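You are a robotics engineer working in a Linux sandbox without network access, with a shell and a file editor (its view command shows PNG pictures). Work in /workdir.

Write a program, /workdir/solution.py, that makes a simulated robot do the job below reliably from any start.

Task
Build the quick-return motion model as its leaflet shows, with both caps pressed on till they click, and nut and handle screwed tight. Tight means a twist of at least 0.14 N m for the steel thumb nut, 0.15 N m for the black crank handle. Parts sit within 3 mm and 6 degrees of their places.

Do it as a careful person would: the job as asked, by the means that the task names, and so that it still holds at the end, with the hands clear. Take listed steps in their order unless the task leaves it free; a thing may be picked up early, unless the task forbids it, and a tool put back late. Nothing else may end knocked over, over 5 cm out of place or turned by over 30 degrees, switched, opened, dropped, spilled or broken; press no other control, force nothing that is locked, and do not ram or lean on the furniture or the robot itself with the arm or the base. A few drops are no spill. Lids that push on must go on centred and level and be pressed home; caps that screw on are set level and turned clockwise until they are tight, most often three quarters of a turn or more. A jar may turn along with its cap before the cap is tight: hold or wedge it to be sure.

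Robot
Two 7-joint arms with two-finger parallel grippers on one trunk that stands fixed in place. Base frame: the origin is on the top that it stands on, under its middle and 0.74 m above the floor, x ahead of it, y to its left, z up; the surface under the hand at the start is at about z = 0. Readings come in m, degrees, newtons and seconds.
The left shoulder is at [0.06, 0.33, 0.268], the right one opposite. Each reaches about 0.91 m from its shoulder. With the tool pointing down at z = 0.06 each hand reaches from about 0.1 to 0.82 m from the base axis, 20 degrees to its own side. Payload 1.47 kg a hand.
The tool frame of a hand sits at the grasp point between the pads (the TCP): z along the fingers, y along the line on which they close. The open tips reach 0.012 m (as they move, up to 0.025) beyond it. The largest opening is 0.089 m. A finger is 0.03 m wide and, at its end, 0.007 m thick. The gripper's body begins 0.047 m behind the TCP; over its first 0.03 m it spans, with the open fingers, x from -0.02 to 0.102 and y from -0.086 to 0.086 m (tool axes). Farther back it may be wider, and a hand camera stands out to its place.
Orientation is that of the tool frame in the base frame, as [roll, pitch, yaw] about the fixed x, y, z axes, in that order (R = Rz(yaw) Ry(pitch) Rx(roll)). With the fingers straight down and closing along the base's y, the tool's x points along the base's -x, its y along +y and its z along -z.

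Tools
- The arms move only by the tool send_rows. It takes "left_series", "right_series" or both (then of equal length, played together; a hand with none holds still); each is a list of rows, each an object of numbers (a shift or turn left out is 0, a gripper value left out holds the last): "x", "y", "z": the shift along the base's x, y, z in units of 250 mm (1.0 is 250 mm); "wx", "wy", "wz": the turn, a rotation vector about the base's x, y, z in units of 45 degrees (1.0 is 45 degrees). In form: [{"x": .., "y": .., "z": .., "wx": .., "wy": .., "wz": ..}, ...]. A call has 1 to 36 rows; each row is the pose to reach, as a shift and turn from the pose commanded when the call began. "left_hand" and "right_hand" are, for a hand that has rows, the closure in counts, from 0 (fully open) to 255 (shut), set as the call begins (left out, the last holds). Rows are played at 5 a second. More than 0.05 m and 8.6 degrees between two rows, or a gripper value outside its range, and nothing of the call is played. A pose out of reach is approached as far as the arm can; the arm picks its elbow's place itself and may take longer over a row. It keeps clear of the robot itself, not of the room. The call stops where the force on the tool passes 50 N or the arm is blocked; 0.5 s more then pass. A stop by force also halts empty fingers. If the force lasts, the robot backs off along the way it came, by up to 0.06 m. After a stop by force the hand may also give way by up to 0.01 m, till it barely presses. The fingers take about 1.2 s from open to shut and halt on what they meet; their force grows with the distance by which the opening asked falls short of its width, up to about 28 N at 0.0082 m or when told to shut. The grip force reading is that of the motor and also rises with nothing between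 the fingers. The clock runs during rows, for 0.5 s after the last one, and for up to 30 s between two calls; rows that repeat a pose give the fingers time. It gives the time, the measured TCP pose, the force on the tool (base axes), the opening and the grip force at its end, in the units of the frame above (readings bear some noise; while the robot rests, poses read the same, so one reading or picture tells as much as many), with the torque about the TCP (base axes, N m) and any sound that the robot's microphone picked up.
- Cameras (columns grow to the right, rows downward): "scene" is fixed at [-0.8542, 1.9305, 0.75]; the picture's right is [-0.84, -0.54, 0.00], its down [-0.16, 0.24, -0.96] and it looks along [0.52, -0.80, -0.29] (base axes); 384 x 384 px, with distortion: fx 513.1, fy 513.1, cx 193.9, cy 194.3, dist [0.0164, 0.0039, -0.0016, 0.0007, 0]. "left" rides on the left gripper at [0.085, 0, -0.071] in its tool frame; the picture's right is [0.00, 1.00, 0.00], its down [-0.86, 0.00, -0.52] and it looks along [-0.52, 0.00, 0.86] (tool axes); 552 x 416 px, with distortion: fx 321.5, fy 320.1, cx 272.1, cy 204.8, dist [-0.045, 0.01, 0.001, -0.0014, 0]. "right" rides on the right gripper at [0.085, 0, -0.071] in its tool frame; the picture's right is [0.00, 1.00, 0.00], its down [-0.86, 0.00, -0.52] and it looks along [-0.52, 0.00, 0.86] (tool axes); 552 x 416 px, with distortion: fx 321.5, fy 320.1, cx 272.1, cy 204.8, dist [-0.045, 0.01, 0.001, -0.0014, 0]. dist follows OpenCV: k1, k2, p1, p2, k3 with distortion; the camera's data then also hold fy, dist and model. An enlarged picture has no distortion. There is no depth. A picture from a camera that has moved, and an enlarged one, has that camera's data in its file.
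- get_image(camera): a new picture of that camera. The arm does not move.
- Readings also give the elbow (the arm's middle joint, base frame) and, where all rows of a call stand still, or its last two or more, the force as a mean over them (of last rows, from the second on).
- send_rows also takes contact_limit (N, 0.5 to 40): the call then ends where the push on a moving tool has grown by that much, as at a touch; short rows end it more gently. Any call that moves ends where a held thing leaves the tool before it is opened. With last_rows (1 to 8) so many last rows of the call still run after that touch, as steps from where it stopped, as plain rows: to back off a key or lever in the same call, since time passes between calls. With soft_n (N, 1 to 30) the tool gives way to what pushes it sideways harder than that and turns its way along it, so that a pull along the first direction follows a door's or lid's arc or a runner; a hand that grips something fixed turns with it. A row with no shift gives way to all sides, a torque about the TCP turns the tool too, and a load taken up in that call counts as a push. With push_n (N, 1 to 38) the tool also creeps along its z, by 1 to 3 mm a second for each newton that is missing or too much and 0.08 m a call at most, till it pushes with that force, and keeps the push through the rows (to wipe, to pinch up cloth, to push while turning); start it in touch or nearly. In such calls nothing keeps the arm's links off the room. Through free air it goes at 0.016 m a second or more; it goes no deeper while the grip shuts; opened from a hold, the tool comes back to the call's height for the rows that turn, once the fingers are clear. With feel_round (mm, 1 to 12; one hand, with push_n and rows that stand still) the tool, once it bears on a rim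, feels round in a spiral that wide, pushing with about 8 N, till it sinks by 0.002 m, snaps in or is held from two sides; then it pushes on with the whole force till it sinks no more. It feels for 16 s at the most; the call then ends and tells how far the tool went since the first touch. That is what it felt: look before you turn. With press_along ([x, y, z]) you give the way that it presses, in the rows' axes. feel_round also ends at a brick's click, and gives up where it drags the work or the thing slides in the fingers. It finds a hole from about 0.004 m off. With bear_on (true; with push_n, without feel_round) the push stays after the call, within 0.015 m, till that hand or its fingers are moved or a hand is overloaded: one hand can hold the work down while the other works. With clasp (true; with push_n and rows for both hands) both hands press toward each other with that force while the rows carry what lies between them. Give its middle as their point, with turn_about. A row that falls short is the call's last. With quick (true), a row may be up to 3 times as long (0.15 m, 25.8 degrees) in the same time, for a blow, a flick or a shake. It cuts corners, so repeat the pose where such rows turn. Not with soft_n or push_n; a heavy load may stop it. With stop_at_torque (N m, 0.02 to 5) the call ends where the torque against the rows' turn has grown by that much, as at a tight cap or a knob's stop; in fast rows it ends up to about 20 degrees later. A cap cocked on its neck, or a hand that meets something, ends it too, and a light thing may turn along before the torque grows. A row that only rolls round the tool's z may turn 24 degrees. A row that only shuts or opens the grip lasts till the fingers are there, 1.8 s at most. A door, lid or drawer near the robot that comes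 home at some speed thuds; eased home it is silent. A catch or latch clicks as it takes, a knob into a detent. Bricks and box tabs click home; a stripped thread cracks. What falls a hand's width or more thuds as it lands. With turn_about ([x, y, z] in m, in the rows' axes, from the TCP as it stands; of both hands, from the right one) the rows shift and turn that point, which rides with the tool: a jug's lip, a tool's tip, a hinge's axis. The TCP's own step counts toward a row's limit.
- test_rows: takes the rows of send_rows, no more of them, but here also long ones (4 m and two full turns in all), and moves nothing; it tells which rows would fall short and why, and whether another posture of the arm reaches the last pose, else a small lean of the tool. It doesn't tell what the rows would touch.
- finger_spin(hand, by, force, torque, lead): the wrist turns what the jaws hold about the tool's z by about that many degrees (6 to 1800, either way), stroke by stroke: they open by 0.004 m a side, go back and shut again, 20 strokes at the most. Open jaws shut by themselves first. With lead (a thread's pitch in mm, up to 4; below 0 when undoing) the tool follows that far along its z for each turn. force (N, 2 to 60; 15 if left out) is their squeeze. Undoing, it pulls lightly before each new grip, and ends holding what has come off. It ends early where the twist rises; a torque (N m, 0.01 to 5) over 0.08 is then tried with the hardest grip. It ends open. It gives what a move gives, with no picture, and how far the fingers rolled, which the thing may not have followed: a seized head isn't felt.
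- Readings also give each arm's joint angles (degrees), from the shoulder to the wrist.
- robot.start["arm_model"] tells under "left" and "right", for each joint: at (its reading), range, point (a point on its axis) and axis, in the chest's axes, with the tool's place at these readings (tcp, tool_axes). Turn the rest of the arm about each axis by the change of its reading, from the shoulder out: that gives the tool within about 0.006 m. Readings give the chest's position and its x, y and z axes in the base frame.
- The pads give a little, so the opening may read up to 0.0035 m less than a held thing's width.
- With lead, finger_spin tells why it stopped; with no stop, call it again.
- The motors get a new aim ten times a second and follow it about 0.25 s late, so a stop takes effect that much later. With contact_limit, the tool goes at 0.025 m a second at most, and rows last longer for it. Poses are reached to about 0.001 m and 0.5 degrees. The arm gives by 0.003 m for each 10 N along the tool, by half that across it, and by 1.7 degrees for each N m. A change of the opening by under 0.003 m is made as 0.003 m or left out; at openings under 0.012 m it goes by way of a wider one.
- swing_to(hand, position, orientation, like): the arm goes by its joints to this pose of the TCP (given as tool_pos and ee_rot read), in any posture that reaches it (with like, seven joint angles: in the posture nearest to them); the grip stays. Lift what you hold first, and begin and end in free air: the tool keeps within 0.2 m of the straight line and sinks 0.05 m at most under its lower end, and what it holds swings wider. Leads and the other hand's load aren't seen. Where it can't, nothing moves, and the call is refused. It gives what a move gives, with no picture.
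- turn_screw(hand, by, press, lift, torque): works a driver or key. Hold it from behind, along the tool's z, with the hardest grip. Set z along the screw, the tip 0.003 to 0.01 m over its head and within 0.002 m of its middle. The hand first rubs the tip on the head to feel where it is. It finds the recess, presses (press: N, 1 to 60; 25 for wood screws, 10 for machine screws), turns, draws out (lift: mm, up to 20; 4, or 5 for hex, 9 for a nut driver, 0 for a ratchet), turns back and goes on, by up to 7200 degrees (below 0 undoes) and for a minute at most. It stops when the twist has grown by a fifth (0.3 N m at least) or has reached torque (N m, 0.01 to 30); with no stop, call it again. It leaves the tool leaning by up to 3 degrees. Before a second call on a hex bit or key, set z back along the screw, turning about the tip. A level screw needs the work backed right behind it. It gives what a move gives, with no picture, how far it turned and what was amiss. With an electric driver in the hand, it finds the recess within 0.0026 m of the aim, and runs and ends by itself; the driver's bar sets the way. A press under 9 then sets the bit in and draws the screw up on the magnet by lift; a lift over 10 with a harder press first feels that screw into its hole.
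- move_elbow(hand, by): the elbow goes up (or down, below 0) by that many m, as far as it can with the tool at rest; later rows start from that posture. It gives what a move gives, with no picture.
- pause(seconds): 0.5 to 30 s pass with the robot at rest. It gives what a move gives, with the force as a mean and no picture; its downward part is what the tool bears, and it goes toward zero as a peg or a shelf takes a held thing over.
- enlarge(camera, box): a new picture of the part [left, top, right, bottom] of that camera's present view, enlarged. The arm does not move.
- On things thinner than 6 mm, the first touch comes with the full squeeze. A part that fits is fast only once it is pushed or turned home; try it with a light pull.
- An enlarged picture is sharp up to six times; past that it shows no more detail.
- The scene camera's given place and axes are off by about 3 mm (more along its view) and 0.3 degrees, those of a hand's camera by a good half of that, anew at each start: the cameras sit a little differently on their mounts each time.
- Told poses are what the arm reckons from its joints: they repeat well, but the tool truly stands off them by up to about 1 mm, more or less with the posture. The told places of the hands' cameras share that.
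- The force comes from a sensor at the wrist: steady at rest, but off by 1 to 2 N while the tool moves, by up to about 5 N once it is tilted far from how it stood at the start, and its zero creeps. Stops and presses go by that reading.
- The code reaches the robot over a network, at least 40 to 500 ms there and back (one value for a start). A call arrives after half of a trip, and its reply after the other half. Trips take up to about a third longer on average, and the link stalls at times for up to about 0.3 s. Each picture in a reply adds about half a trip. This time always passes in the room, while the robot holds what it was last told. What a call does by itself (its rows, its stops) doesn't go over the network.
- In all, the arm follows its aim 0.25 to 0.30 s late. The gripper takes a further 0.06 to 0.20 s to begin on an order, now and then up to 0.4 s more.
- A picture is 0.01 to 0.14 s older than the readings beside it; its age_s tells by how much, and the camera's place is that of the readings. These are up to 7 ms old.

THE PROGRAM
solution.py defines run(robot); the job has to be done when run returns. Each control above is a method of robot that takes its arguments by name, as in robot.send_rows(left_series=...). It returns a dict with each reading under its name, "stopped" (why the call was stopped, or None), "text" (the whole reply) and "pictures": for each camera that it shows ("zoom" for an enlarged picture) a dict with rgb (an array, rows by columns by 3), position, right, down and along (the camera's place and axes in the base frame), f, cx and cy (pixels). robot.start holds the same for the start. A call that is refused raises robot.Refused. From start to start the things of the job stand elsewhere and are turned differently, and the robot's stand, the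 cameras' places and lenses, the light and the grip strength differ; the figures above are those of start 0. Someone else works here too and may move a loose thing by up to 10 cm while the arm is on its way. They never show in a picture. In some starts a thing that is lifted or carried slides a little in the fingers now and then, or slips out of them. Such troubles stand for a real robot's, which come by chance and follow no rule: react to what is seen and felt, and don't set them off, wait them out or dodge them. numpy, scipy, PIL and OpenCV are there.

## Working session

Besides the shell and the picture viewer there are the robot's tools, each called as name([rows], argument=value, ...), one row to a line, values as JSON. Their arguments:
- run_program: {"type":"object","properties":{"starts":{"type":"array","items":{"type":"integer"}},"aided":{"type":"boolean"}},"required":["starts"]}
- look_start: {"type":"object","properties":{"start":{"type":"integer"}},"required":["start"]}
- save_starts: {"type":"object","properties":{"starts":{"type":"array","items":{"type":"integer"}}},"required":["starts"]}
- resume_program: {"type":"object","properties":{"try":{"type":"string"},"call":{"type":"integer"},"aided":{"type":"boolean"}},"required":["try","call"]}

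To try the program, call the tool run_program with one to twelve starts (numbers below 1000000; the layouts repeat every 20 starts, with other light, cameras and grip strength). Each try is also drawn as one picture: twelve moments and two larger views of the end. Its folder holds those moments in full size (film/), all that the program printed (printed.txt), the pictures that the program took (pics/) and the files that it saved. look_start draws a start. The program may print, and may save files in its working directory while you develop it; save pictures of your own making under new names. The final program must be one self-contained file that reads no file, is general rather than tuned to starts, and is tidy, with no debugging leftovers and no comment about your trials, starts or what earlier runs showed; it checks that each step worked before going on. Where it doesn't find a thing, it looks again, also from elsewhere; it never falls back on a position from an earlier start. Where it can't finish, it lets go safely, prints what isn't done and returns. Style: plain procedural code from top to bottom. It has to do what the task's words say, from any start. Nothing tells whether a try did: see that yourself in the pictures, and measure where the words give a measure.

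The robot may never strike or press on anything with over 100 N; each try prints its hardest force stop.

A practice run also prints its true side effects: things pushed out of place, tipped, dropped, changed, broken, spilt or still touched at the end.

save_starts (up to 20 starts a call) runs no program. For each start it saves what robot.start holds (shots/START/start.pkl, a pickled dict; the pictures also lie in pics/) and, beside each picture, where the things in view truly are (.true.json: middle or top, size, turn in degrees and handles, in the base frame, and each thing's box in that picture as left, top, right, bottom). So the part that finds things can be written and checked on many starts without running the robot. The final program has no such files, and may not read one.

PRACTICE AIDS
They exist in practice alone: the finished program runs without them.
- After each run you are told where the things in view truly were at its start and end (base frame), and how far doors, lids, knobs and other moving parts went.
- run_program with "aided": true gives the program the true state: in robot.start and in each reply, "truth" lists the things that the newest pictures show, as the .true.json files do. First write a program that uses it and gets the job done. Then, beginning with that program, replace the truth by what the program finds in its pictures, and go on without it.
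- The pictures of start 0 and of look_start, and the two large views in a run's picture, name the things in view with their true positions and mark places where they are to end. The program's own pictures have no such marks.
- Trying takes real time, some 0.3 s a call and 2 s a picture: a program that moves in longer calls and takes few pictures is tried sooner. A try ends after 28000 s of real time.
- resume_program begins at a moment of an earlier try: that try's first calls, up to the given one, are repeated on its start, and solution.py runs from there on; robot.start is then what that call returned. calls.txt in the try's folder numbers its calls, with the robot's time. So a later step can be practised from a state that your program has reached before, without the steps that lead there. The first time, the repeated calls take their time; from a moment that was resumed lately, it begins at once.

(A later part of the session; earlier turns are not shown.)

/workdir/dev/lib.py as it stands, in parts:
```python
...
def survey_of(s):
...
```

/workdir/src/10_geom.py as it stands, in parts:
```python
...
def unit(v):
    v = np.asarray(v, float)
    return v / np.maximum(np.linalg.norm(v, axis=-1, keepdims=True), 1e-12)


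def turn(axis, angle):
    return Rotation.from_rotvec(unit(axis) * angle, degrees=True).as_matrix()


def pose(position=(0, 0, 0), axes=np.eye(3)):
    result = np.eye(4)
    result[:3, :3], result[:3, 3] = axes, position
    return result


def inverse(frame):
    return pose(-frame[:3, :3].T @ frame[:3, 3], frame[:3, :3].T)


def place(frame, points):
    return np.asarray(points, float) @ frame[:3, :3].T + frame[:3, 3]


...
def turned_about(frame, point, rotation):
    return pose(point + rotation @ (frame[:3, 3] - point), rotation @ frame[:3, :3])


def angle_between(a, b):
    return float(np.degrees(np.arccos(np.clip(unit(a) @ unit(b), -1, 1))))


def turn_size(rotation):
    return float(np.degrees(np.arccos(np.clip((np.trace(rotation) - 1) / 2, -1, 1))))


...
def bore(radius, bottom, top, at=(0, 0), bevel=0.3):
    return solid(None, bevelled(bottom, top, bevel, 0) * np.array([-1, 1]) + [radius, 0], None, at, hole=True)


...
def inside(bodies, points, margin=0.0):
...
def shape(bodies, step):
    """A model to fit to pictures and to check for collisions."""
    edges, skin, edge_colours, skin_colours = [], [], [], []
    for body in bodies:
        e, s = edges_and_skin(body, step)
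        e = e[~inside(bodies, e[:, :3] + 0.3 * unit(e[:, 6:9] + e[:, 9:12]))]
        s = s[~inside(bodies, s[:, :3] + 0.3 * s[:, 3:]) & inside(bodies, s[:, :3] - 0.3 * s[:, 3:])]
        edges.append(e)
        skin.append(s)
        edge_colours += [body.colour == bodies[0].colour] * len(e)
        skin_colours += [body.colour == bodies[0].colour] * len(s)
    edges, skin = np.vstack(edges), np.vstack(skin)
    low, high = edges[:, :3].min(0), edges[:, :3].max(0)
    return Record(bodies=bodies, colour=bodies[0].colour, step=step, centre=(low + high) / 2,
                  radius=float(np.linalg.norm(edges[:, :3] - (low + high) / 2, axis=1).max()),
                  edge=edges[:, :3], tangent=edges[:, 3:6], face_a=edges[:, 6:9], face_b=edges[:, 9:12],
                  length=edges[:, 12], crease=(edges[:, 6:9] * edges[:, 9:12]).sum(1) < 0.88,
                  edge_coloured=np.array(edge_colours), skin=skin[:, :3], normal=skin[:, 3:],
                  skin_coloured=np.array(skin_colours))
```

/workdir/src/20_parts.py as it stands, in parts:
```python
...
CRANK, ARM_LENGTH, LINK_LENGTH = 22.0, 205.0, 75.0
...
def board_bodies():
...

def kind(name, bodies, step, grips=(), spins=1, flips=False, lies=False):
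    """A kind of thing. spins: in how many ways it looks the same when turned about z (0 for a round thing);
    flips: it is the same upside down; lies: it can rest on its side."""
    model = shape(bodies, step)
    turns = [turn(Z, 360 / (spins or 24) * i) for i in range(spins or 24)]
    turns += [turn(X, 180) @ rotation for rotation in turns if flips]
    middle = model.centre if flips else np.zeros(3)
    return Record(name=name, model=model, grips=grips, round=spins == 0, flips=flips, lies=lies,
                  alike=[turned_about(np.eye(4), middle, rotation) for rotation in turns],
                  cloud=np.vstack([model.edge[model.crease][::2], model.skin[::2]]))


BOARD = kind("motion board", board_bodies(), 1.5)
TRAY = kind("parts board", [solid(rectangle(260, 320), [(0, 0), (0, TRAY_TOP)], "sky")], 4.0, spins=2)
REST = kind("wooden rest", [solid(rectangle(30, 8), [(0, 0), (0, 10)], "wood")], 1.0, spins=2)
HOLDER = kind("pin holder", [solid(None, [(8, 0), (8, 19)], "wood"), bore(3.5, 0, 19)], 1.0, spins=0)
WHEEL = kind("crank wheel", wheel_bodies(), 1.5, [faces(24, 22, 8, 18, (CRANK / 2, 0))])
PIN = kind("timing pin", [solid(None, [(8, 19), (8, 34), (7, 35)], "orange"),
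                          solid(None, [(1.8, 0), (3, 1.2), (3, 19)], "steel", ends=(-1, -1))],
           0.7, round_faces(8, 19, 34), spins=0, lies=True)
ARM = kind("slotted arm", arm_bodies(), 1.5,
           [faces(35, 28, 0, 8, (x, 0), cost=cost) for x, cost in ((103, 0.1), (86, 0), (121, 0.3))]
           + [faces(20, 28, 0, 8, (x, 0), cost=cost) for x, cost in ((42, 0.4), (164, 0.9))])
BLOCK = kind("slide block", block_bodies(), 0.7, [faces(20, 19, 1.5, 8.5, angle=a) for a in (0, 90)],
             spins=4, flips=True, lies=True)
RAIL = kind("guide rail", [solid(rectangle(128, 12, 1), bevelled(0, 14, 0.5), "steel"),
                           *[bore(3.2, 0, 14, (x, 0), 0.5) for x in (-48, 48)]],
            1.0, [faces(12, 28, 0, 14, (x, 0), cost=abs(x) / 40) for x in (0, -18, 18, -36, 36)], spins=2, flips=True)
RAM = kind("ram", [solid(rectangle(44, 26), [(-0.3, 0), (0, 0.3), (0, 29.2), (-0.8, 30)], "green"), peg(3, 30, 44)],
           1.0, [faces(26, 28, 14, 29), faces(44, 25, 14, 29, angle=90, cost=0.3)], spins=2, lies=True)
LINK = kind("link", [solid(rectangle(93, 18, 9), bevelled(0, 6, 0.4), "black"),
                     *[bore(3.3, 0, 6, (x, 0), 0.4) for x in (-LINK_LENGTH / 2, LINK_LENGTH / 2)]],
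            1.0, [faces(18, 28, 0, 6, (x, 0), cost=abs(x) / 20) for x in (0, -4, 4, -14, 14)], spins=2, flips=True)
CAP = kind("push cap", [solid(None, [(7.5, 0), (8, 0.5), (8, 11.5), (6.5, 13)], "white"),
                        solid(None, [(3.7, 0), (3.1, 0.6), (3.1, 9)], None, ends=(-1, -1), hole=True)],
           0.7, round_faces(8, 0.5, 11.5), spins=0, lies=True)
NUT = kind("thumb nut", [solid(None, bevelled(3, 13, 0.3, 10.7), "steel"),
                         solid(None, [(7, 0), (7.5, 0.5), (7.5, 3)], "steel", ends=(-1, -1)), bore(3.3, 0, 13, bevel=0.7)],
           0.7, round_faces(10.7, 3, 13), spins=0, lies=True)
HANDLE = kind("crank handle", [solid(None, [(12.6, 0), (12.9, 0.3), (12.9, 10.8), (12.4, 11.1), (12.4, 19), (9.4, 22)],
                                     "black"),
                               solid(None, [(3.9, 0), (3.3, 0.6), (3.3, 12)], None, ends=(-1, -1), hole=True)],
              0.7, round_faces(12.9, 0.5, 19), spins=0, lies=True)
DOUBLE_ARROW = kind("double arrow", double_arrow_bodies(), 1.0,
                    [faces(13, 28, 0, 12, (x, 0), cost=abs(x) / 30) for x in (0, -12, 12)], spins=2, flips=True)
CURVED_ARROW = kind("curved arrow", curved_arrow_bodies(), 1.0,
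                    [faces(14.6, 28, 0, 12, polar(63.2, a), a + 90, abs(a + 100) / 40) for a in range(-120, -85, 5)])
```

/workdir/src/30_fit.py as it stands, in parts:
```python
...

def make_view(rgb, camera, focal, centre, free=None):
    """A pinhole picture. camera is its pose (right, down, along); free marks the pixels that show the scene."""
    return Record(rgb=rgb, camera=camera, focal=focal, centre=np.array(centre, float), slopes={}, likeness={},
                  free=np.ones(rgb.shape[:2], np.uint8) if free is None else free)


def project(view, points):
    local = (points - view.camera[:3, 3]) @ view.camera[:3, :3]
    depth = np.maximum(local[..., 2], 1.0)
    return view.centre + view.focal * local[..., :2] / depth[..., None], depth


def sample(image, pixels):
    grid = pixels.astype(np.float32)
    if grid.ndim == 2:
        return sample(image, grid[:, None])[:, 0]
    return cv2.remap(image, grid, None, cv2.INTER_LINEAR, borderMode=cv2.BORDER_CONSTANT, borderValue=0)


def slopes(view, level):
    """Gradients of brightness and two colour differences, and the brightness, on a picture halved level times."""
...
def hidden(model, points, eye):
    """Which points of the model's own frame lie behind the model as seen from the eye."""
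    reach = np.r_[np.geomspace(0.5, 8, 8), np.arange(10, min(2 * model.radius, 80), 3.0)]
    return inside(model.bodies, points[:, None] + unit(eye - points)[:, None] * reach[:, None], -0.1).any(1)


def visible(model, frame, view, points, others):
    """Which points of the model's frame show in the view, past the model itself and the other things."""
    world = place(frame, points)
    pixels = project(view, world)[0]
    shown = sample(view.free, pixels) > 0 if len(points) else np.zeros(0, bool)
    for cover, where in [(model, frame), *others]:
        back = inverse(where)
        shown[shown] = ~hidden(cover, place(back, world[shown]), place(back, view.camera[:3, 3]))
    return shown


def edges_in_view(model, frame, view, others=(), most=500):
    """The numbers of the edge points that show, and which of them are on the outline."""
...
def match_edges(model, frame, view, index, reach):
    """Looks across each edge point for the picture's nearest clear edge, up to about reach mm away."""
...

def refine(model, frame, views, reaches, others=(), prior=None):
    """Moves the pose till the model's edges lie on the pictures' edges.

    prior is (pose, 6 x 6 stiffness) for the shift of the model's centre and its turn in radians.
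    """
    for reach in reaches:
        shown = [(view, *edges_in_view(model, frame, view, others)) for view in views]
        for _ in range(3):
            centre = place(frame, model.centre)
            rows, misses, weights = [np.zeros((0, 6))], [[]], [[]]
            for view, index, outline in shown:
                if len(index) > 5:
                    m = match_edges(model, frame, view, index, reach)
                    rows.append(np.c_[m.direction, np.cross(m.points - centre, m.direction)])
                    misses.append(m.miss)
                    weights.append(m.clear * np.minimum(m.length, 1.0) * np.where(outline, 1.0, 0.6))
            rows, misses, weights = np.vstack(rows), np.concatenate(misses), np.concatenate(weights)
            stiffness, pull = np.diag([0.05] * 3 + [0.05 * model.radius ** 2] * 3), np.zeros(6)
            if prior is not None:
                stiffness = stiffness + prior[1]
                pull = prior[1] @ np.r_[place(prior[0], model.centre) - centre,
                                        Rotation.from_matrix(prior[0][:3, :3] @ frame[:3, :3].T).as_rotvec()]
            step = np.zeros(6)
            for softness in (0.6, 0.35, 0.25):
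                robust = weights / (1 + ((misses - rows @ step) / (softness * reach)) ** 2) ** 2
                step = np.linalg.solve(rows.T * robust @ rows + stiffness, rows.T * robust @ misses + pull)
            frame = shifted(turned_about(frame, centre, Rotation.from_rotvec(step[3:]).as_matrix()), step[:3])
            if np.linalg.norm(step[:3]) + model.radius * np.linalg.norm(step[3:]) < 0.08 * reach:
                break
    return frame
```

View /workdir/v/a.png

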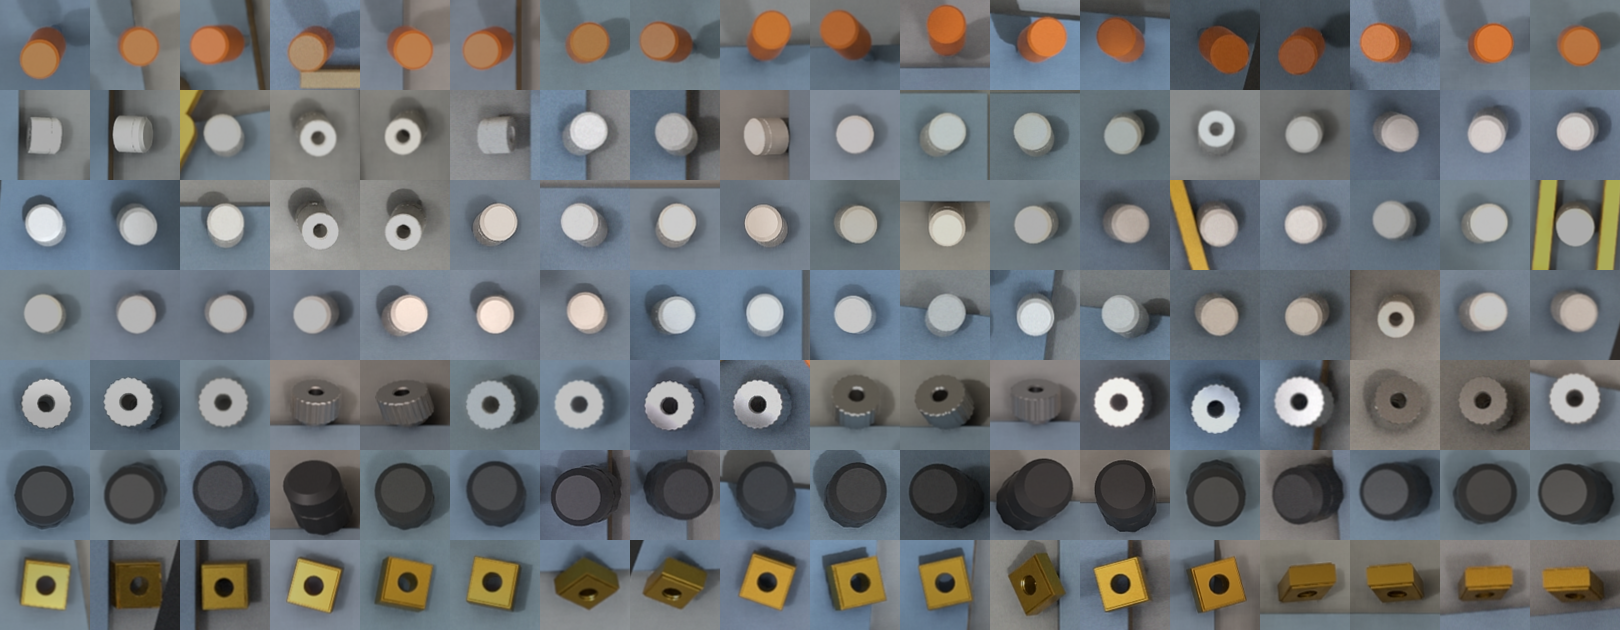

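```bash
cd /workdir; free -g | head -2; python3 - <<'E'
import re
s=open('src/30_fit.py').read()
s=s.replace('''def make_view(rgb, camera, focal, centre, free=None):
    """A pinhole picture. camera is its pose (right, down, along); free marks the pixels that show the scene."""
    return Record(rgb=rgb, camera=camera, focal=focal, centre=np.array(centre, float), slopes={}, likeness={},
                  free=np.ones(rgb.shape[:2], np.uint8) if free is None else free)
''','''def make_view(rgb, camera, focal, centre, free=None):
    """A pinhole picture. camera is its pose (right, down, along); free marks the pixels that show the scene."""
    return Record(rgb=rgb, camera=camera, focal=focal, centre=np.array(centre, float), slopes={}, likeness={},
                  free=np.ones(rgb.shape[:2], np.uint8) if free is None else free, covers=[], coarse=None)
''')
s=s.replace("for cover, where in [(model, frame), *others]:\n        back = inverse(where)\n        shown[shown] = ~hidden(cover, place(back, world[shown]), place(back, view.camera[:3, 3]))",
"for cover, where in [(model, frame), *view.covers, *others]:\n        back = inverse(where)\n        shown[shown] = ~hidden(cover, place(back, world[shown]), place(back, view.camera[:3, 3]))")
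s=s.replace('''    reach = np.r_[np.geomspace(0.5, 8, 8), np.arange(10, min(2 * model.radius, 80), 3.0)]
    return inside(model.bodies, points[:, None] + unit(eye - points)[:, None] * reach[:, None], -0.1).any(1)
''','''    sight = unit(eye - points)
    limits = (model.bounds[:, None] - points) / np.where(np.abs(sight) < 1e-6, 1e-6, sight)
    enter, leave = np.maximum(limits.min(0).max(1), 0.4), limits.max(0).min(1)
    found = enter < leave
    reach = enter[found, None] + (leave - enter)[found, None] * np.linspace(0.03, 0.98, 20) ** 1.5
    found[found] = inside(model.bodies, points[found, None] + sight[found, None] * reach[..., None], -0.1).any(1)
    return found
''')
s=s.replace('''def refine(model, frame, views, reaches, others=(), prior=None):
    """Moves the pose till the model's edges lie on the pictures' edges.

    prior is (pose, 6 x 6 stiffness) for the shift of the model's centre and its turn in radians.
    """
''','''def belief(frame, shifts, turns, axes=np.eye(3)):
    """What is known of a pose beforehand: its spreads along and about the given axes."""
    both = np.kron(np.eye(2), axes)
    return frame, both @ np.diag(np.r_[shifts, np.radians(turns)] ** -2.0) @ both.T


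def refine(model, frame, views, reaches, others=(), prior=None):
    """Moves the pose till the model's edges lie on the pictures' edges, looking less far at each round."""
''')
s=s.replace('''                stiffness = stiffness + prior[1]
                pull = prior[1] @ np.r_[''','''                held = prior[1] * (0.1 + 0.25 * reach) ** 2
                stiffness = stiffness + held
                pull = held @ np.r_[''').replace('''                                        Rotation.from_matrix(prior[0][:3, :3] @ frame''','''                                    Rotation.from_matrix(prior[0][:3, :3] @ frame''')
s=s.replace("np.diag([0.05] * 3 + [0.05 * model.radius ** 2] * 3)","np.diag([0.02] * 3 + [0.02 * model.radius ** 2] * 3)")
open('src/30_fit.py','w').write(s)
s=open('src/10_geom.py').read()
s=s.replace("step=step, centre=(low + high) / 2,","bounds=np.array([low, high]), centre=(low + high) / 2,")
s=s.replace("""        edges.append(e)
        skin.append(s)
""","""        e = e[np.abs(e[:, 5]) < 0.9] if body.hole and body.round else e
        edges.append(e)
        skin.append(s)
""")
s=s.replace("edges, skin, edge_colours, skin_colours = [], [], [], []","edges, skin, coloured = [], [], []").replace("        edge_colours += [body.colour == bodies[0].colour] * len(e)\n","").replace("skin_colours +=","coloured +=")
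s=s.replace("""edge_coloured=np.array(edge_colours), skin=skin[:, :3], normal=skin[:, 3:],
                  skin_coloured=np.array(skin_colours))""","""skin=skin[:, :3], normal=skin[:, 3:], coloured=np.array(coloured))""")
open('src/10_geom.py','w').write(s)
s=open('src/20_parts.py').read()
a=s.index('def kind('); b=s.index('BOARD = kind')
s=s[:a]+'''def kind(name, bodies, step, grips=(), spins=1, flips=False, rests=((X, 0),), fixed=False):
    """A kind of thing. spins: in how many ways it looks the same when turned about z (0 for a round thing);
    flips: it is the same upside down; rests: the turns that lay it on a side on which it can rest."""
    model = shape(bodies, step)
    turns = [turn(Z, 360 / (spins or 24) * i) for i in range(spins or 24)]
    turns += [turn(X, 180) @ rotation for rotation in turns if flips]
    points = np.vstack([model.edge[model.crease], model.skin])
    slab = np.array([model.bounds[0], (*model.bounds[1, :2], bodies[0].profile[-1, 1])]) if model.radius > 150 else None
    if slab is not None:
        points = points[(points[:, 2] > slab[1, 2] + 0.1) | (np.arange(len(points)) < model.crease.sum())]
    cloud = points[np.unique(np.floor(points / 1.6), axis=0, return_index=True)[1]]
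    return Record(name=name, model=model, grips=grips, spins=spins, flips=flips, fixed=fixed, slab=slab, cloud=cloud,
                  rests=[turn(*rest) for rest in rests], grasps=None,
                  alike=[turned_about(np.eye(4), model.centre * flips, rotation) for rotation in turns])


FACE_OR_SIDE, EITHER_FACE, ANY_WAY = ((X, 0), (X, 90)), ((X, 0), (X, 180)), ((X, 0), (X, 90), (X, 180))
'''+s[b:]
s=s.replace('board_bodies(), 1.5)','board_bodies(), 1.5, fixed=True)').replace('"sky")], 4.0, spins=2)','"sky")], 3.0, spins=2, fixed=True)').replace('"wood")], 1.0, spins=2)','"wood")], 1.0, spins=2, fixed=True)').replace('bore(3.5, 0, 19)], 1.0, spins=0)','bore(3.5, 0, 19)], 1.0, spins=0, fixed=True)')
s=s.replace('(CRANK / 2, 0))])\nPIN','(CRANK / 2, 0))], rests=EITHER_FACE)\nPIN').replace('spins=0, lies=True','spins=0, rests=ANY_WAY').replace('flips=True, lies=True','flips=True, rests=FACE_OR_SIDE')
s=s.replace('(164, 0.9))])','(164, 0.9))], rests=EITHER_FACE)').replace('(0, -18, 18, -36, 36)], spins=2, flips=True)','(0, -18, 18, -36, 36)], spins=2, flips=True,\n            rests=FACE_OR_SIDE)')
s=s.replace('spins=2, lies=True)','spins=2,\n           rests=((X, 0), (X, 90), (Y, 90)))').replace('range(-120, -85, 5)])','range(-120, -85, 5)],\n                    rests=EITHER_FACE)')
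open('src/20_parts.py','w').write(s)
E
cat > src/35_search.py <<'E'
# ---------------------------------------------------------------- finding things in pictures

HUES = {"red": (1.0, -0.08, 16), "orange": (0.55, -0.6, 16), "yellow": (0.13, -0.75, 15), "brass": (0.2, -0.9, 15),
        "green": (-0.5, -0.42, 25), "blue": (-0.38, 0.42, 25), "sky": (-0.14, 0.14, 35), "wood": (0.2, -0.27, 22)}
DIRECTIONS = 8


def ramp(values, low, high):
    return np.clip((values - low) / (high - low), 0, 1)


def coarse(view):
    """The view at about a pixel a millimetre, with maps of its colours and of its edges by direction."""
    if view.coarse is None:
        distance = (view.camera[2, 3] - 10) / max(-view.camera[2, 2], 0.5)
        ratio = min(1.0, (1.1 if distance > 300 else 1.8) * distance / view.focal)
        rgb = cv2.resize(view.rgb.astype(np.float32), None, fx=ratio, fy=ratio, interpolation=cv2.INTER_AREA)
        free = cv2.resize(view.free * 255, rgb.shape[1::-1], interpolation=cv2.INTER_AREA) == 255
        small = make_view(rgb, view.camera, view.focal * ratio, (view.centre + 0.5) * ratio - 0.5, free.astype(np.uint8))
        small.scale = small.focal / distance
        logs = np.log(np.maximum(rgb, 0) + 5)
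        small.chroma = logs[..., [0, 2]] - logs[..., 1:2]
        ground = cv2.resize(np.uint8(np.clip(rgb[..., 1], 0, 255)), None, fx=0.25, fy=0.25, interpolation=cv2.INTER_AREA)
        ground = cv2.resize(cv2.medianBlur(ground, int(7 * small.scale) * 2 + 1), rgb.shape[1::-1])
        small.lightness = (rgb[..., 1] + 5) / (ground + np.float32(5))
        gx, gy, bright = slopes(small, 0)
        xx, xy, yy = (gx * gx).sum(2), (gx * gy).sum(2), (gy * gy).sum(2)
        strength, angle = np.sqrt(xx + yy), np.arctan2(2 * xy, xx - yy) / 2
        sharp = np.maximum(strength - 0.6 * cv2.blur(strength, (9, 9)) - 0.3, 0)
        sharp = free * sharp / (sharp + 1 + 0.015 * bright)
        small.edges = np.array([cv2.GaussianBlur(cv2.dilate(sharp * ramp(np.abs(np.cos(angle - a)), 0.8, 0.95),
                                                            np.ones((3, 3))), (0, 0), 0.8)
                                for a in np.arange(DIRECTIONS, dtype=np.float32) * np.float32(np.pi / DIRECTIONS)])
        small.slopes, view.coarse = {}, small
    return view.coarse


def likeness(small, colour):
    """How much each pixel of a coarse view looks like the colour, from 0 to 1."""
    if colour not in small.likeness:
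        depth = np.hypot(small.chroma[..., 0], small.chroma[..., 1])
        if colour in HUES:
            red, blue, spread = HUES[colour]
            usual = float(np.hypot(red, blue))
            cosine = (small.chroma[..., 0] * red + small.chroma[..., 1] * blue) / (depth * usual + 1e-6)
            like = ramp(cosine, *np.cos(np.radians([1.6 * spread, 0.7 * spread])).tolist())
            like *= ramp(depth / usual, *((0.55, 0.75) if colour == "blue" else (0.3, 0.6)))
            like *= ramp(depth / usual, 2.2, 1.7) if colour in ("sky", "wood") else 1
        else:
            like = ramp(depth, 0.2, 0.09)
            like *= ramp(small.lightness, 0.85, 1.25) if colour == "white" else 1
            like = (0.5 + 0.5 * like) * ramp(depth, 0.3, 0.2) * ramp(small.lightness, 1.05, 0.7) if colour == "black" else like
        small.likeness[colour] = like * small.free
    return small.likeness[colour]


def draw_evenly(weights, count):
    """For each row of weights, the numbers of count entries, spread evenly by weight."""
    totals = np.cumsum(weights + 1e-9, axis=1, dtype=float)
    rows = np.arange(len(weights))[:, None]
    marks = np.searchsorted((totals / totals[:, -1:] + rows).ravel(), rows + (np.arange(count) + 0.5) / count)
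    return marks - rows * weights.shape[1]


def match_outlines(model, rotations, small, centre, shifts):
    """How well the model fits, for each rotation (rows) and each shift in pixels from the centre (columns)."""
    sight = unit(small.camera[:3, 3] - centre) @ rotations
    a, b = sight @ model.face_a.T > 0, sight @ model.face_b.T > 0
    across = np.sqrt(np.maximum(1 - (sight @ model.tangent.T) ** 2, 0))
    rim = draw_evenly(((a != b) + 0.3 * (a & b & model.crease)) * across * model.length, 48)
    skin = np.flatnonzero(model.coloured)[::1 + model.coloured.sum() // 400]
    skin = skin[draw_evenly(np.maximum(sight @ model.normal[skin].T, 0), 20)]
    outward = model.face_a[rim] + model.face_b[rim]
    outward = unit(outward - sight[:, None] * (outward * sight[:, None]).sum(2, keepdims=True))
    edge, ahead, inner, outer = [project(small, centre + (points - model.centre) @ rotations.transpose(0, 2, 1))[0]
                                 for points in (model.edge[rim], model.edge[rim] + model.tangent[rim], model.skin[skin],
                                                (model.edge[rim] + 3.5 * outward)[:, ::3])]
    run = ahead - edge
    layer = np.round(np.arctan2(run[..., 0], -run[..., 1]) / np.pi * DIRECTIONS).astype(int) % DIRECTIONS
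    low = np.floor(np.minimum(edge.min((0, 1)), outer.min((0, 1))) + shifts.min(0)).astype(int) - 9
    size = np.ceil(np.maximum(edge.max((0, 1)), outer.max((0, 1))) + shifts.max(0)).astype(int) + 9 - low
    maps = np.array([cv2.warpAffine(image, np.c_[np.eye(2), -low], size.tolist(), flags=cv2.INTER_NEAREST)
                     for image in (*small.edges, likeness(small, model.colour))]).ravel()
    steps = np.round(shifts).astype(int) @ (1, size[0])
    merit = np.zeros((len(rotations), len(shifts)), np.float32)
    for pixels, layers, weight in ((edge, layer, 1.0), (inner, DIRECTIONS, 0.5), (outer, DIRECTIONS, -0.2)):
        for cells in (np.round(pixels - low).astype(int) @ (1, size[0]) + layers * size.prod()).T:
            merit += maps[cells[:, None] + steps] * np.float32(weight / pixels.shape[1])
    return merit


def onto_level(view, pixels, level):
    """The points at the given height that show at the pixels."""
    rays = np.c_[(pixels - view.centre) / view.focal, np.ones(len(pixels))] @ view.camera[:3, :3].T
    return view.camera[:3, 3] + rays * ((level - view.camera[2, 3]) / np.minimum(rays[:, 2], -1e-3))[:, None]


def likely_spots(kind, small, level, region):
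    """Pixels where the middle of such a thing may be, in groups that are seen from nearly the same side."""
    model = kind.model
    window = (int(small.scale * np.clip(model.radius, 7, 30)) | 1,) * 2
    likely = cv2.blur(likeness(small, model.colour), window) > (0.1 if model.colour in HUES else 0.2)
    if kind.slab is None:
        likely &= cv2.dilate(small.edges.max(0), np.ones(window)) > 0.3
    stride = int(small.scale * (2.2 if kind.slab is None else 4.5))
    pixels = np.argwhere(likely[::stride, ::stride])[:, ::-1] * stride
    points = onto_level(small, pixels, level)
    wanted = region(points)
    pixels, points = pixels[wanted], points[wanted]
    cells = np.floor(pixels / (small.focal * (0.25 if kind.slab is None else 0.6))) @ (1, 100)
    return [(pixels[cells == cell], points[cells == cell]) for cell in np.unique(cells)]


def resting_turns(kind, rest):
    spins = kind.spins if abs(rest[2, 2]) > 0.5 else 1
    count = 1 if spins == 0 else int(np.clip(1.4 * kind.model.radius, 24, 240) / spins)
    return np.array([turn(Z, 360 / max(spins, 1) * i / count) @ rest for i in range(count)])


def rough_poses(kind, view, floor, region):
    """The best matches of the thing as it may rest on the floor: rows of (merit, pose, view)."""
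    small, model, found = coarse(view), kind.model, []
    for rest in kind.rests:
        rotations, level = resting_turns(kind, rest), floor - ((kind.cloud - model.centre) @ rest[2]).min()
        for pixels, points in likely_spots(kind, small, level, region):
            centre = points.mean(0)
            merit = match_outlines(model, rotations, small, centre, pixels - project(small, centre)[0])
            best = merit.max(0)
            for _ in range(3):
                spot = best.argmax()
                rotation = rotations[merit[:, spot].argmax()]
                found.append((best[spot], pose(points[spot] - rotation @ model.centre, rotation), view))
                best[np.linalg.norm(points - points[spot], axis=1) < 12] = -1
    return found


def best_tilt(kind, frame, view):
    """The best match among poses that are tilted, turned and shifted a little from the given one."""
    small, model = coarse(view), kind.model
    half = np.diff(model.bounds, axis=0)[0] / 2
    limits = np.minimum(np.array([18, 20, 6]) / np.array([max(half[1:]), max(half[::2]), max(half[:2])]), 0.8)
    draws = np.random.default_rng(0).uniform(-1, 1, (700, 3))
    draws = np.vstack([np.zeros(3), draws[np.linalg.norm(draws[:, :2], axis=1) < 1] * (1, 1, kind.spins > 0)])
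    rotations = frame[:3, :3] @ Rotation.from_rotvec(draws * limits).as_matrix()
    shifts = np.array(list(itertools.product(range(-4, 5), repeat=2))) * round(small.scale)
    centre = place(frame, model.centre)
    merit = match_outlines(model, rotations, small, centre, shifts)
    merit -= 0.06 * np.linalg.norm(draws[:, :2], axis=1, keepdims=True)
    row, column = np.unravel_index(merit.argmax(), merit.shape)
    centre = onto_level(small, project(small, centre)[0] + shifts[[column]], centre[2])[0]
    return merit.max(), pose(centre - rotations[row] @ model.centre, rotations[row]), view


def support(model, frame, views, others=()):
    """How well the pictures bear the pose out: edges and colour from 0 to 1, and the share of the outline seen."""
    met, lengths, colours, seen = [[0.0]], [[1e-3]], [[]], 0.0
    for view in views:
        index, outline = edges_in_view(model, frame, view, others)
        if len(index) > 5:
            m = match_edges(model, frame, view, index, 0.6)
            met.append(m.clear * np.exp(-0.5 * (m.miss / (0.25 + 0.6 / m.scale)) ** 2))
            lengths.append(m.length * np.where(outline, 1.0, 0.4))
            facing = ((place(inverse(frame), view.camera[:3, 3]) - model.skin) * model.normal).sum(1) > 0
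            skin = model.skin[facing & model.coloured]
            skin = skin[::1 + len(skin) // 150]
            skin = skin[visible(model, frame, view, skin, others)]
            if len(skin):
                colours.append(sample(likeness(coarse(view), model.colour), project(coarse(view), place(frame, skin))[0]))
                seen = max(seen, sample(view.free, project(view, place(frame, model.edge[::7]))[0]).mean())
    met, lengths, colours = map(np.concatenate, (met, lengths, colours))
    edges, colour = float(met @ lengths / lengths.sum()), float(colours.mean()) if len(colours) else 0.0
    return Record(edges=edges, colour=colour, seen=seen, score=edges * (0.5 + 0.5 * ramp(colour, 0, 0.7)) * ramp(seen, 0, 0.6))


def same_pose(kind, a, b, distance, angle):
    if np.linalg.norm(place(a, kind.model.centre) - place(b, kind.model.centre)) > distance:
        return False
    return min(turn_size((a @ alike)[:3, :3] @ b[:3, :3].T) for alike in kind.alike) < angle


def views_of(views, point):
    return [view for view in views if sample(view.free, project(view, point[None])[0])[0]]


def candidates(kind, views, floor, region, count):
    """Poses of such a thing that the pictures suggest, fitted and scored, best first."""
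    rough = sorted([row for view in views for row in rough_poses(kind, view, floor, region)], key=lambda row: -row[0])
    kept = []
    for row in rough:
        if row[0] > 0.55 * rough[0][0] and len(kept) < count and \
                not any(same_pose(kind, row[1], other[1], max(10, kind.model.radius / 3), 40) for other in kept):
            kept.append(row)
    found = []
    for _, frame, view in kept:
        if not kind.fixed:
            frame = best_tilt(kind, frame, view)[1]
        turns = (0.1, 0.1, 5) if kind.fixed else (20, 20, 20)
        frame = refine(kind.model, frame, [view], (3, 1.5), prior=belief(frame, (9, 9, 2), turns))
        seen = views if kind.slab is not None else views_of(views, place(frame, kind.model.centre))
        frame = refine(kind.model, frame, seen, (4, 2, 1, 0.7), prior=belief(frame, (9, 9, 5), turns))
        found.append(Record(kind=kind, pose=frame, fit=support(kind.model, frame, seen)))
    return sorted(found, key=lambda thing: -thing.fit.score)


E
cat >> dev/lib.py <<'E'
NAMES={'motion board':BOARD,'parts board':TRAY,'blue crank wheel':WHEEL,'orange timing pin':PIN,'yellow slotted arm':ARM,'brass slide block':BLOCK,'guide rail':RAIL,'green ram':RAM,'black link':LINK,'curved red arrow':CURVED_ARROW,'double red arrow':DOUBLE_ARROW,'white push cap':CAP,'steel thumb nut':NUT,'black crank handle':HANDLE}
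def balanced(s):
    vs,ts=survey_of(s)
    for h in ('left','right'):
        px=np.vstack([v.rgb[::8,::8][v.free[::8,::8]>0] for v in vs if v.hand==h][:1])+5; w=px[:,0]/px[:,2]
        k=(w>np.percentile(w,45))&(w<np.percentile(w,90)); g=np.median(px[k]/px[k][:,1:2],0)/(1.02,1,0.97)
        for v in vs:
            if v.hand==h: v.rgb/=g.astype(np.float32)
    return vs,ts
def tilt(T): return angle_between(T[:3,2],Z)
E
cat > dev/d3.py <<'E'
exec(open('/workdir/dev/lib.py').read())
s=int(sys.argv[1]); vs,ts=balanced(s)
t0=time.time(); [coarse(v) for v in vs]; print('coarse',time.time()-t0)
region=lambda p:(p[:,0]>120)&(p[:,0]<560)
for n,k in list(NAMES.items())+[('rest',REST),('holder',HOLDER)]:
    t0=time.time(); c=candidates(k,vs,0 if k.slab is not None else 8,region,8)
    print(n,'%.1fs'%(time.time()-t0),[(np.array(t['centre'])*1000,t['tilt']) for t in ts if t['name']==n])
    for f in c[:4]: print('     ',place(f.pose,k.model.centre).round(1),'tilt %.0f  e %.2f c %.2f seen %.2f  S %.2f'%(tilt(f.pose),f.fit.edges,f.fit.colour,f.fit.seen,f.fit.score))
E
export OMP_NUM_THREADS=1; time python3 dev/d3.py 23
```

```text
               total        used        free      shared  buff/cache   available
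Mem:               3           0           2           0           0           3
coarse 0.18359637260437012
motion board 2.9s [(array([292.,  62.,  28.]), 0)]
      [292.   61.9  28.2] tilt 0  e 0.65 c 0.45 seen 0.98  S 0.54
      [279.1  64.   28.4] tilt 0  e 0.33 c 0.39 seen 0.95  S 0.26
      [367.  135.3  31.5] tilt 0  e 0.27 c 0.36 seen 1.00  S 0.21
      [429.6  39.1  28.3] tilt 0  e 0.21 c 0.35 seen 0.98  S 0.16
parts board 0.9s [(array([356., 375.,  14.]), 0), (array([ 330., -266.,    9.]), 0)]
      [ 330.4 -265.6    2.2] tilt 0  e 0.69 c 0.91 seen 0.83  S 0.69
      [356.  375.2   2.1] tilt 0  e 0.51 c 0.85 seen 0.88  S 0.51
      [ 366.6 -243.4    0. ] tilt 0  e 0.33 c 0.72 seen 0.89  S 0.33
      [ 401.6 -281.4    2.4] tilt 0  e 0.29 c 0.66 seen 0.90  S 0.29
blue crank wheel 0.3s [(array([247., 284.,  27.]), 0)]
      [246.9 283.6  25. ] tilt 1  e 0.66 c 0.62 seen 0.98  S 0.62
      [254.6 281.5  20.9] tilt 170  e 0.40 c 0.52 seen 0.98  S 0.35
orange timing pin 0.5s [(array([324., 248.,  26.]), 0)]
      [324.2 247.9  25.4] tilt 0  e 0.72 c 0.68 seen 1.00  S 0.71
      [322.1 252.7  32.2] tilt 174  e 0.30 c 0.53 seen 1.00  S 0.26
      [321.3 244.4  27.8] tilt 176  e 0.29 c 0.50 seen 1.00  S 0.25
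      [311.7 243.8  18.5] tilt 93  e 0.22 c 0.50 seen 1.00  S 0.19
yellow slotted arm 0.9s [(array([278., 448.,  25.]), 21)]
      [275.8 451.3  10.9] tilt 160  e 0.70 c 0.96 seen 1.00  S 0.70
      [278.6 447.2  24.6] tilt 20  e 0.66 c 0.94 seen 1.00  S 0.66
      [274.  444.1  24.7] tilt 20  e 0.58 c 0.90 seen 1.00  S 0.58
      [303.3 464.1  24.7] tilt 20  e 0.43 c 0.66 seen 0.97  S 0.41
brass slide block 0.6s [(array([343., 401.,  13.]), 0)]
      [343.2 401.4  12.9] tilt 5  e 0.51 c 0.73 seen 1.00  S 0.51
      [272.5 461.2  15. ] tilt 89  e 0.37 c 0.60 seen 1.00  S 0.34
      [344.6 402.8  19.7] tilt 112  e 0.33 c 0.74 seen 1.00  S 0.33
      [290.5 443.7  17.6] tilt 83  e 0.32 c 0.69 seen 1.00  S 0.32
guide rail 3.8s [(array([ 282., -153.,   15.]), 0), (array([ 424., -373.,   15.]), 0)]
      [ 425.3 -373.6   12.8] tilt 7  e 0.68 c 0.86 seen 0.84  S 0.68
      [ 442.4 -375.3  -44.6] tilt 100  e 0.61 c 0.97 seen 0.93  S 0.61
      [ 452.  -363.2    2.6] tilt 14  e 0.49 c 0.98 seen 1.00  S 0.49
      [ 398.2 -386.5   10.3] tilt 11  e 0.45 c 0.93 seen 0.99  S 0.45
green ram 0.5s [(array([ 263., -273.,   30.]), 0)]
      [ 262.2 -271.4   23.6] tilt 1  e 0.63 c 0.97 seen 1.00  S 0.63
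      [ 255.6 -269.7   18.2] tilt 80  e 0.49 c 0.94 seen 1.00  S 0.49
      [ 266.8 -272.6   30.1] tilt 89  e 0.42 c 0.97 seen 1.00  S 0.42
      [ 272.5 -283.8   33. ] tilt 105  e 0.41 c 0.77 seen 1.00  S 0.41
black link 0.9s [(array([ 230., -324.,   21.]), 0)]
      [ 229.5 -323.6   17.1] tilt 2  e 0.62 c 0.64 seen 1.00  S 0.60
      [387.2 -70.5  13.2] tilt 32  e 0.34 c 0.62 seen 1.00  S 0.32
      [ 217.6 -321.4   11.9] tilt 4  e 0.34 c 0.54 seen 1.00  S 0.30
      [268.7 442.   15.9] tilt 24  e 0.28 c 0.38 seen 1.00  S 0.21
curved red arrow 0.8s [(array([ 443., -238.,   14.]), 0)]
      [ 444.5 -234.     6.9] tilt 16  e 0.76 c 0.87 seen 1.00  S 0.76
      [ 463.9 -237.5    8.4] tilt 164  e 0.54 c 0.65 seen 1.00  S 0.52
      [ 436.9 -234.4    5.2] tilt 165  e 0.32 c 0.70 seen 1.00  S 0.32
      [ 271.3 -386.4   16.8] tilt 22  e 0.23 c 0.70 seen 1.00  S 0.23
double red arrow 0.4s [(array([ 260., -392.,   12.]), 22)]
      [ 260.6 -390.7   11.4] tilt 21  e 0.76 c 0.97 seen 1.00  S 0.76
      [ 449.5 -231.5   20.1] tilt 35  e 0.15 c 0.55 seen 1.00  S 0.14
      [ 218.8 -378.1   16.2] tilt 10  e 0.15 c 0.46 seen 1.00  S 0.13
      [ 278.7 -394.7   18.1] tilt 27  e 0.09 c 0.59 seen 1.00  S 0.08
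white push cap 0.9s [(array([438., 514.,  10.]), 38), (array([409., 343.,  15.]), 0)]
      [409.7 343.   14.2] tilt 2  e 0.57 c 0.76 seen 1.00  S 0.57
      [438.4 513.7   8.8] tilt 144  e 0.50 c 0.72 seen 1.00  S 0.50
      [409.7 343.   13.2] tilt 178  e 0.49 c 0.72 seen 1.00  S 0.49
      [438.  514.   11.4] tilt 26  e 0.43 c 0.83 seen 1.00  S 0.43
steel thumb nut 1.1s [(array([524., 307.,  10.]), 42)]
      [ 471.6 -352.    26.8] tilt 96  e 0.54 c 0.89 seen 0.86  S 0.54
      [317.2  26.4  25.5] tilt 44  e 0.53 c 1.00 seen 1.00  S 0.53
      [ 452.5 -360.4   28.3] tilt 95  e 0.44 c 0.96 seen 0.98  S 0.44
      [ 437.  -367.7   26.5] tilt 94  e 0.40 c 0.98 seen 1.00  S 0.40
black crank handle 1.1s [(array([528., 459.,  15.]), 22)]
      [312.7  20.8  -5.6] tilt 13  e 0.73 c 0.92 seen 1.00  S 0.73
      [528.7 458.4  14.1] tilt 20  e 0.54 c 0.96 seen 1.00  S 0.54
      [416.8   4.9  18.6] tilt 165  e 0.51 c 0.77 seen 1.00  S 0.51
      [415.3   6.5  20.5] tilt 9  e 0.44 c 0.82 seen 1.00  S 0.44
rest 0.2s []
      [429.6 461.8  11.5] tilt 0  e 0.42 c 0.74 seen 1.00  S 0.42
      [279.  463.9  11.2] tilt 0  e 0.30 c 0.56 seen 1.00  S 0.27
      [271.3 449.9  12.4] tilt 0  e 0.31 c 0.36 seen 1.00  S 0.23
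      [285.7 459.9  14.8] tilt 0  e 0.30 c 0.35 seen 1.00  S 0.23
holder 0.1s []
      [353.8 285.1  11.9] tilt 0  e 0.81 c 0.76 seen 1.00  S 0.81
      [322.3 252.2  23.1] tilt 0  e 0.31 c 0.31 seen 1.00  S 0.22
      [276.6 449.4  16.8] tilt 0  e 0.20 c 0.40 seen 1.00  S 0.15
      [344.6 399.4  16.1] tilt 0  e 0.19 c 0.11 seen 1.00  S 0.11
real	0m16.579s
user	0m16.212s
sys	0m0.524s
```

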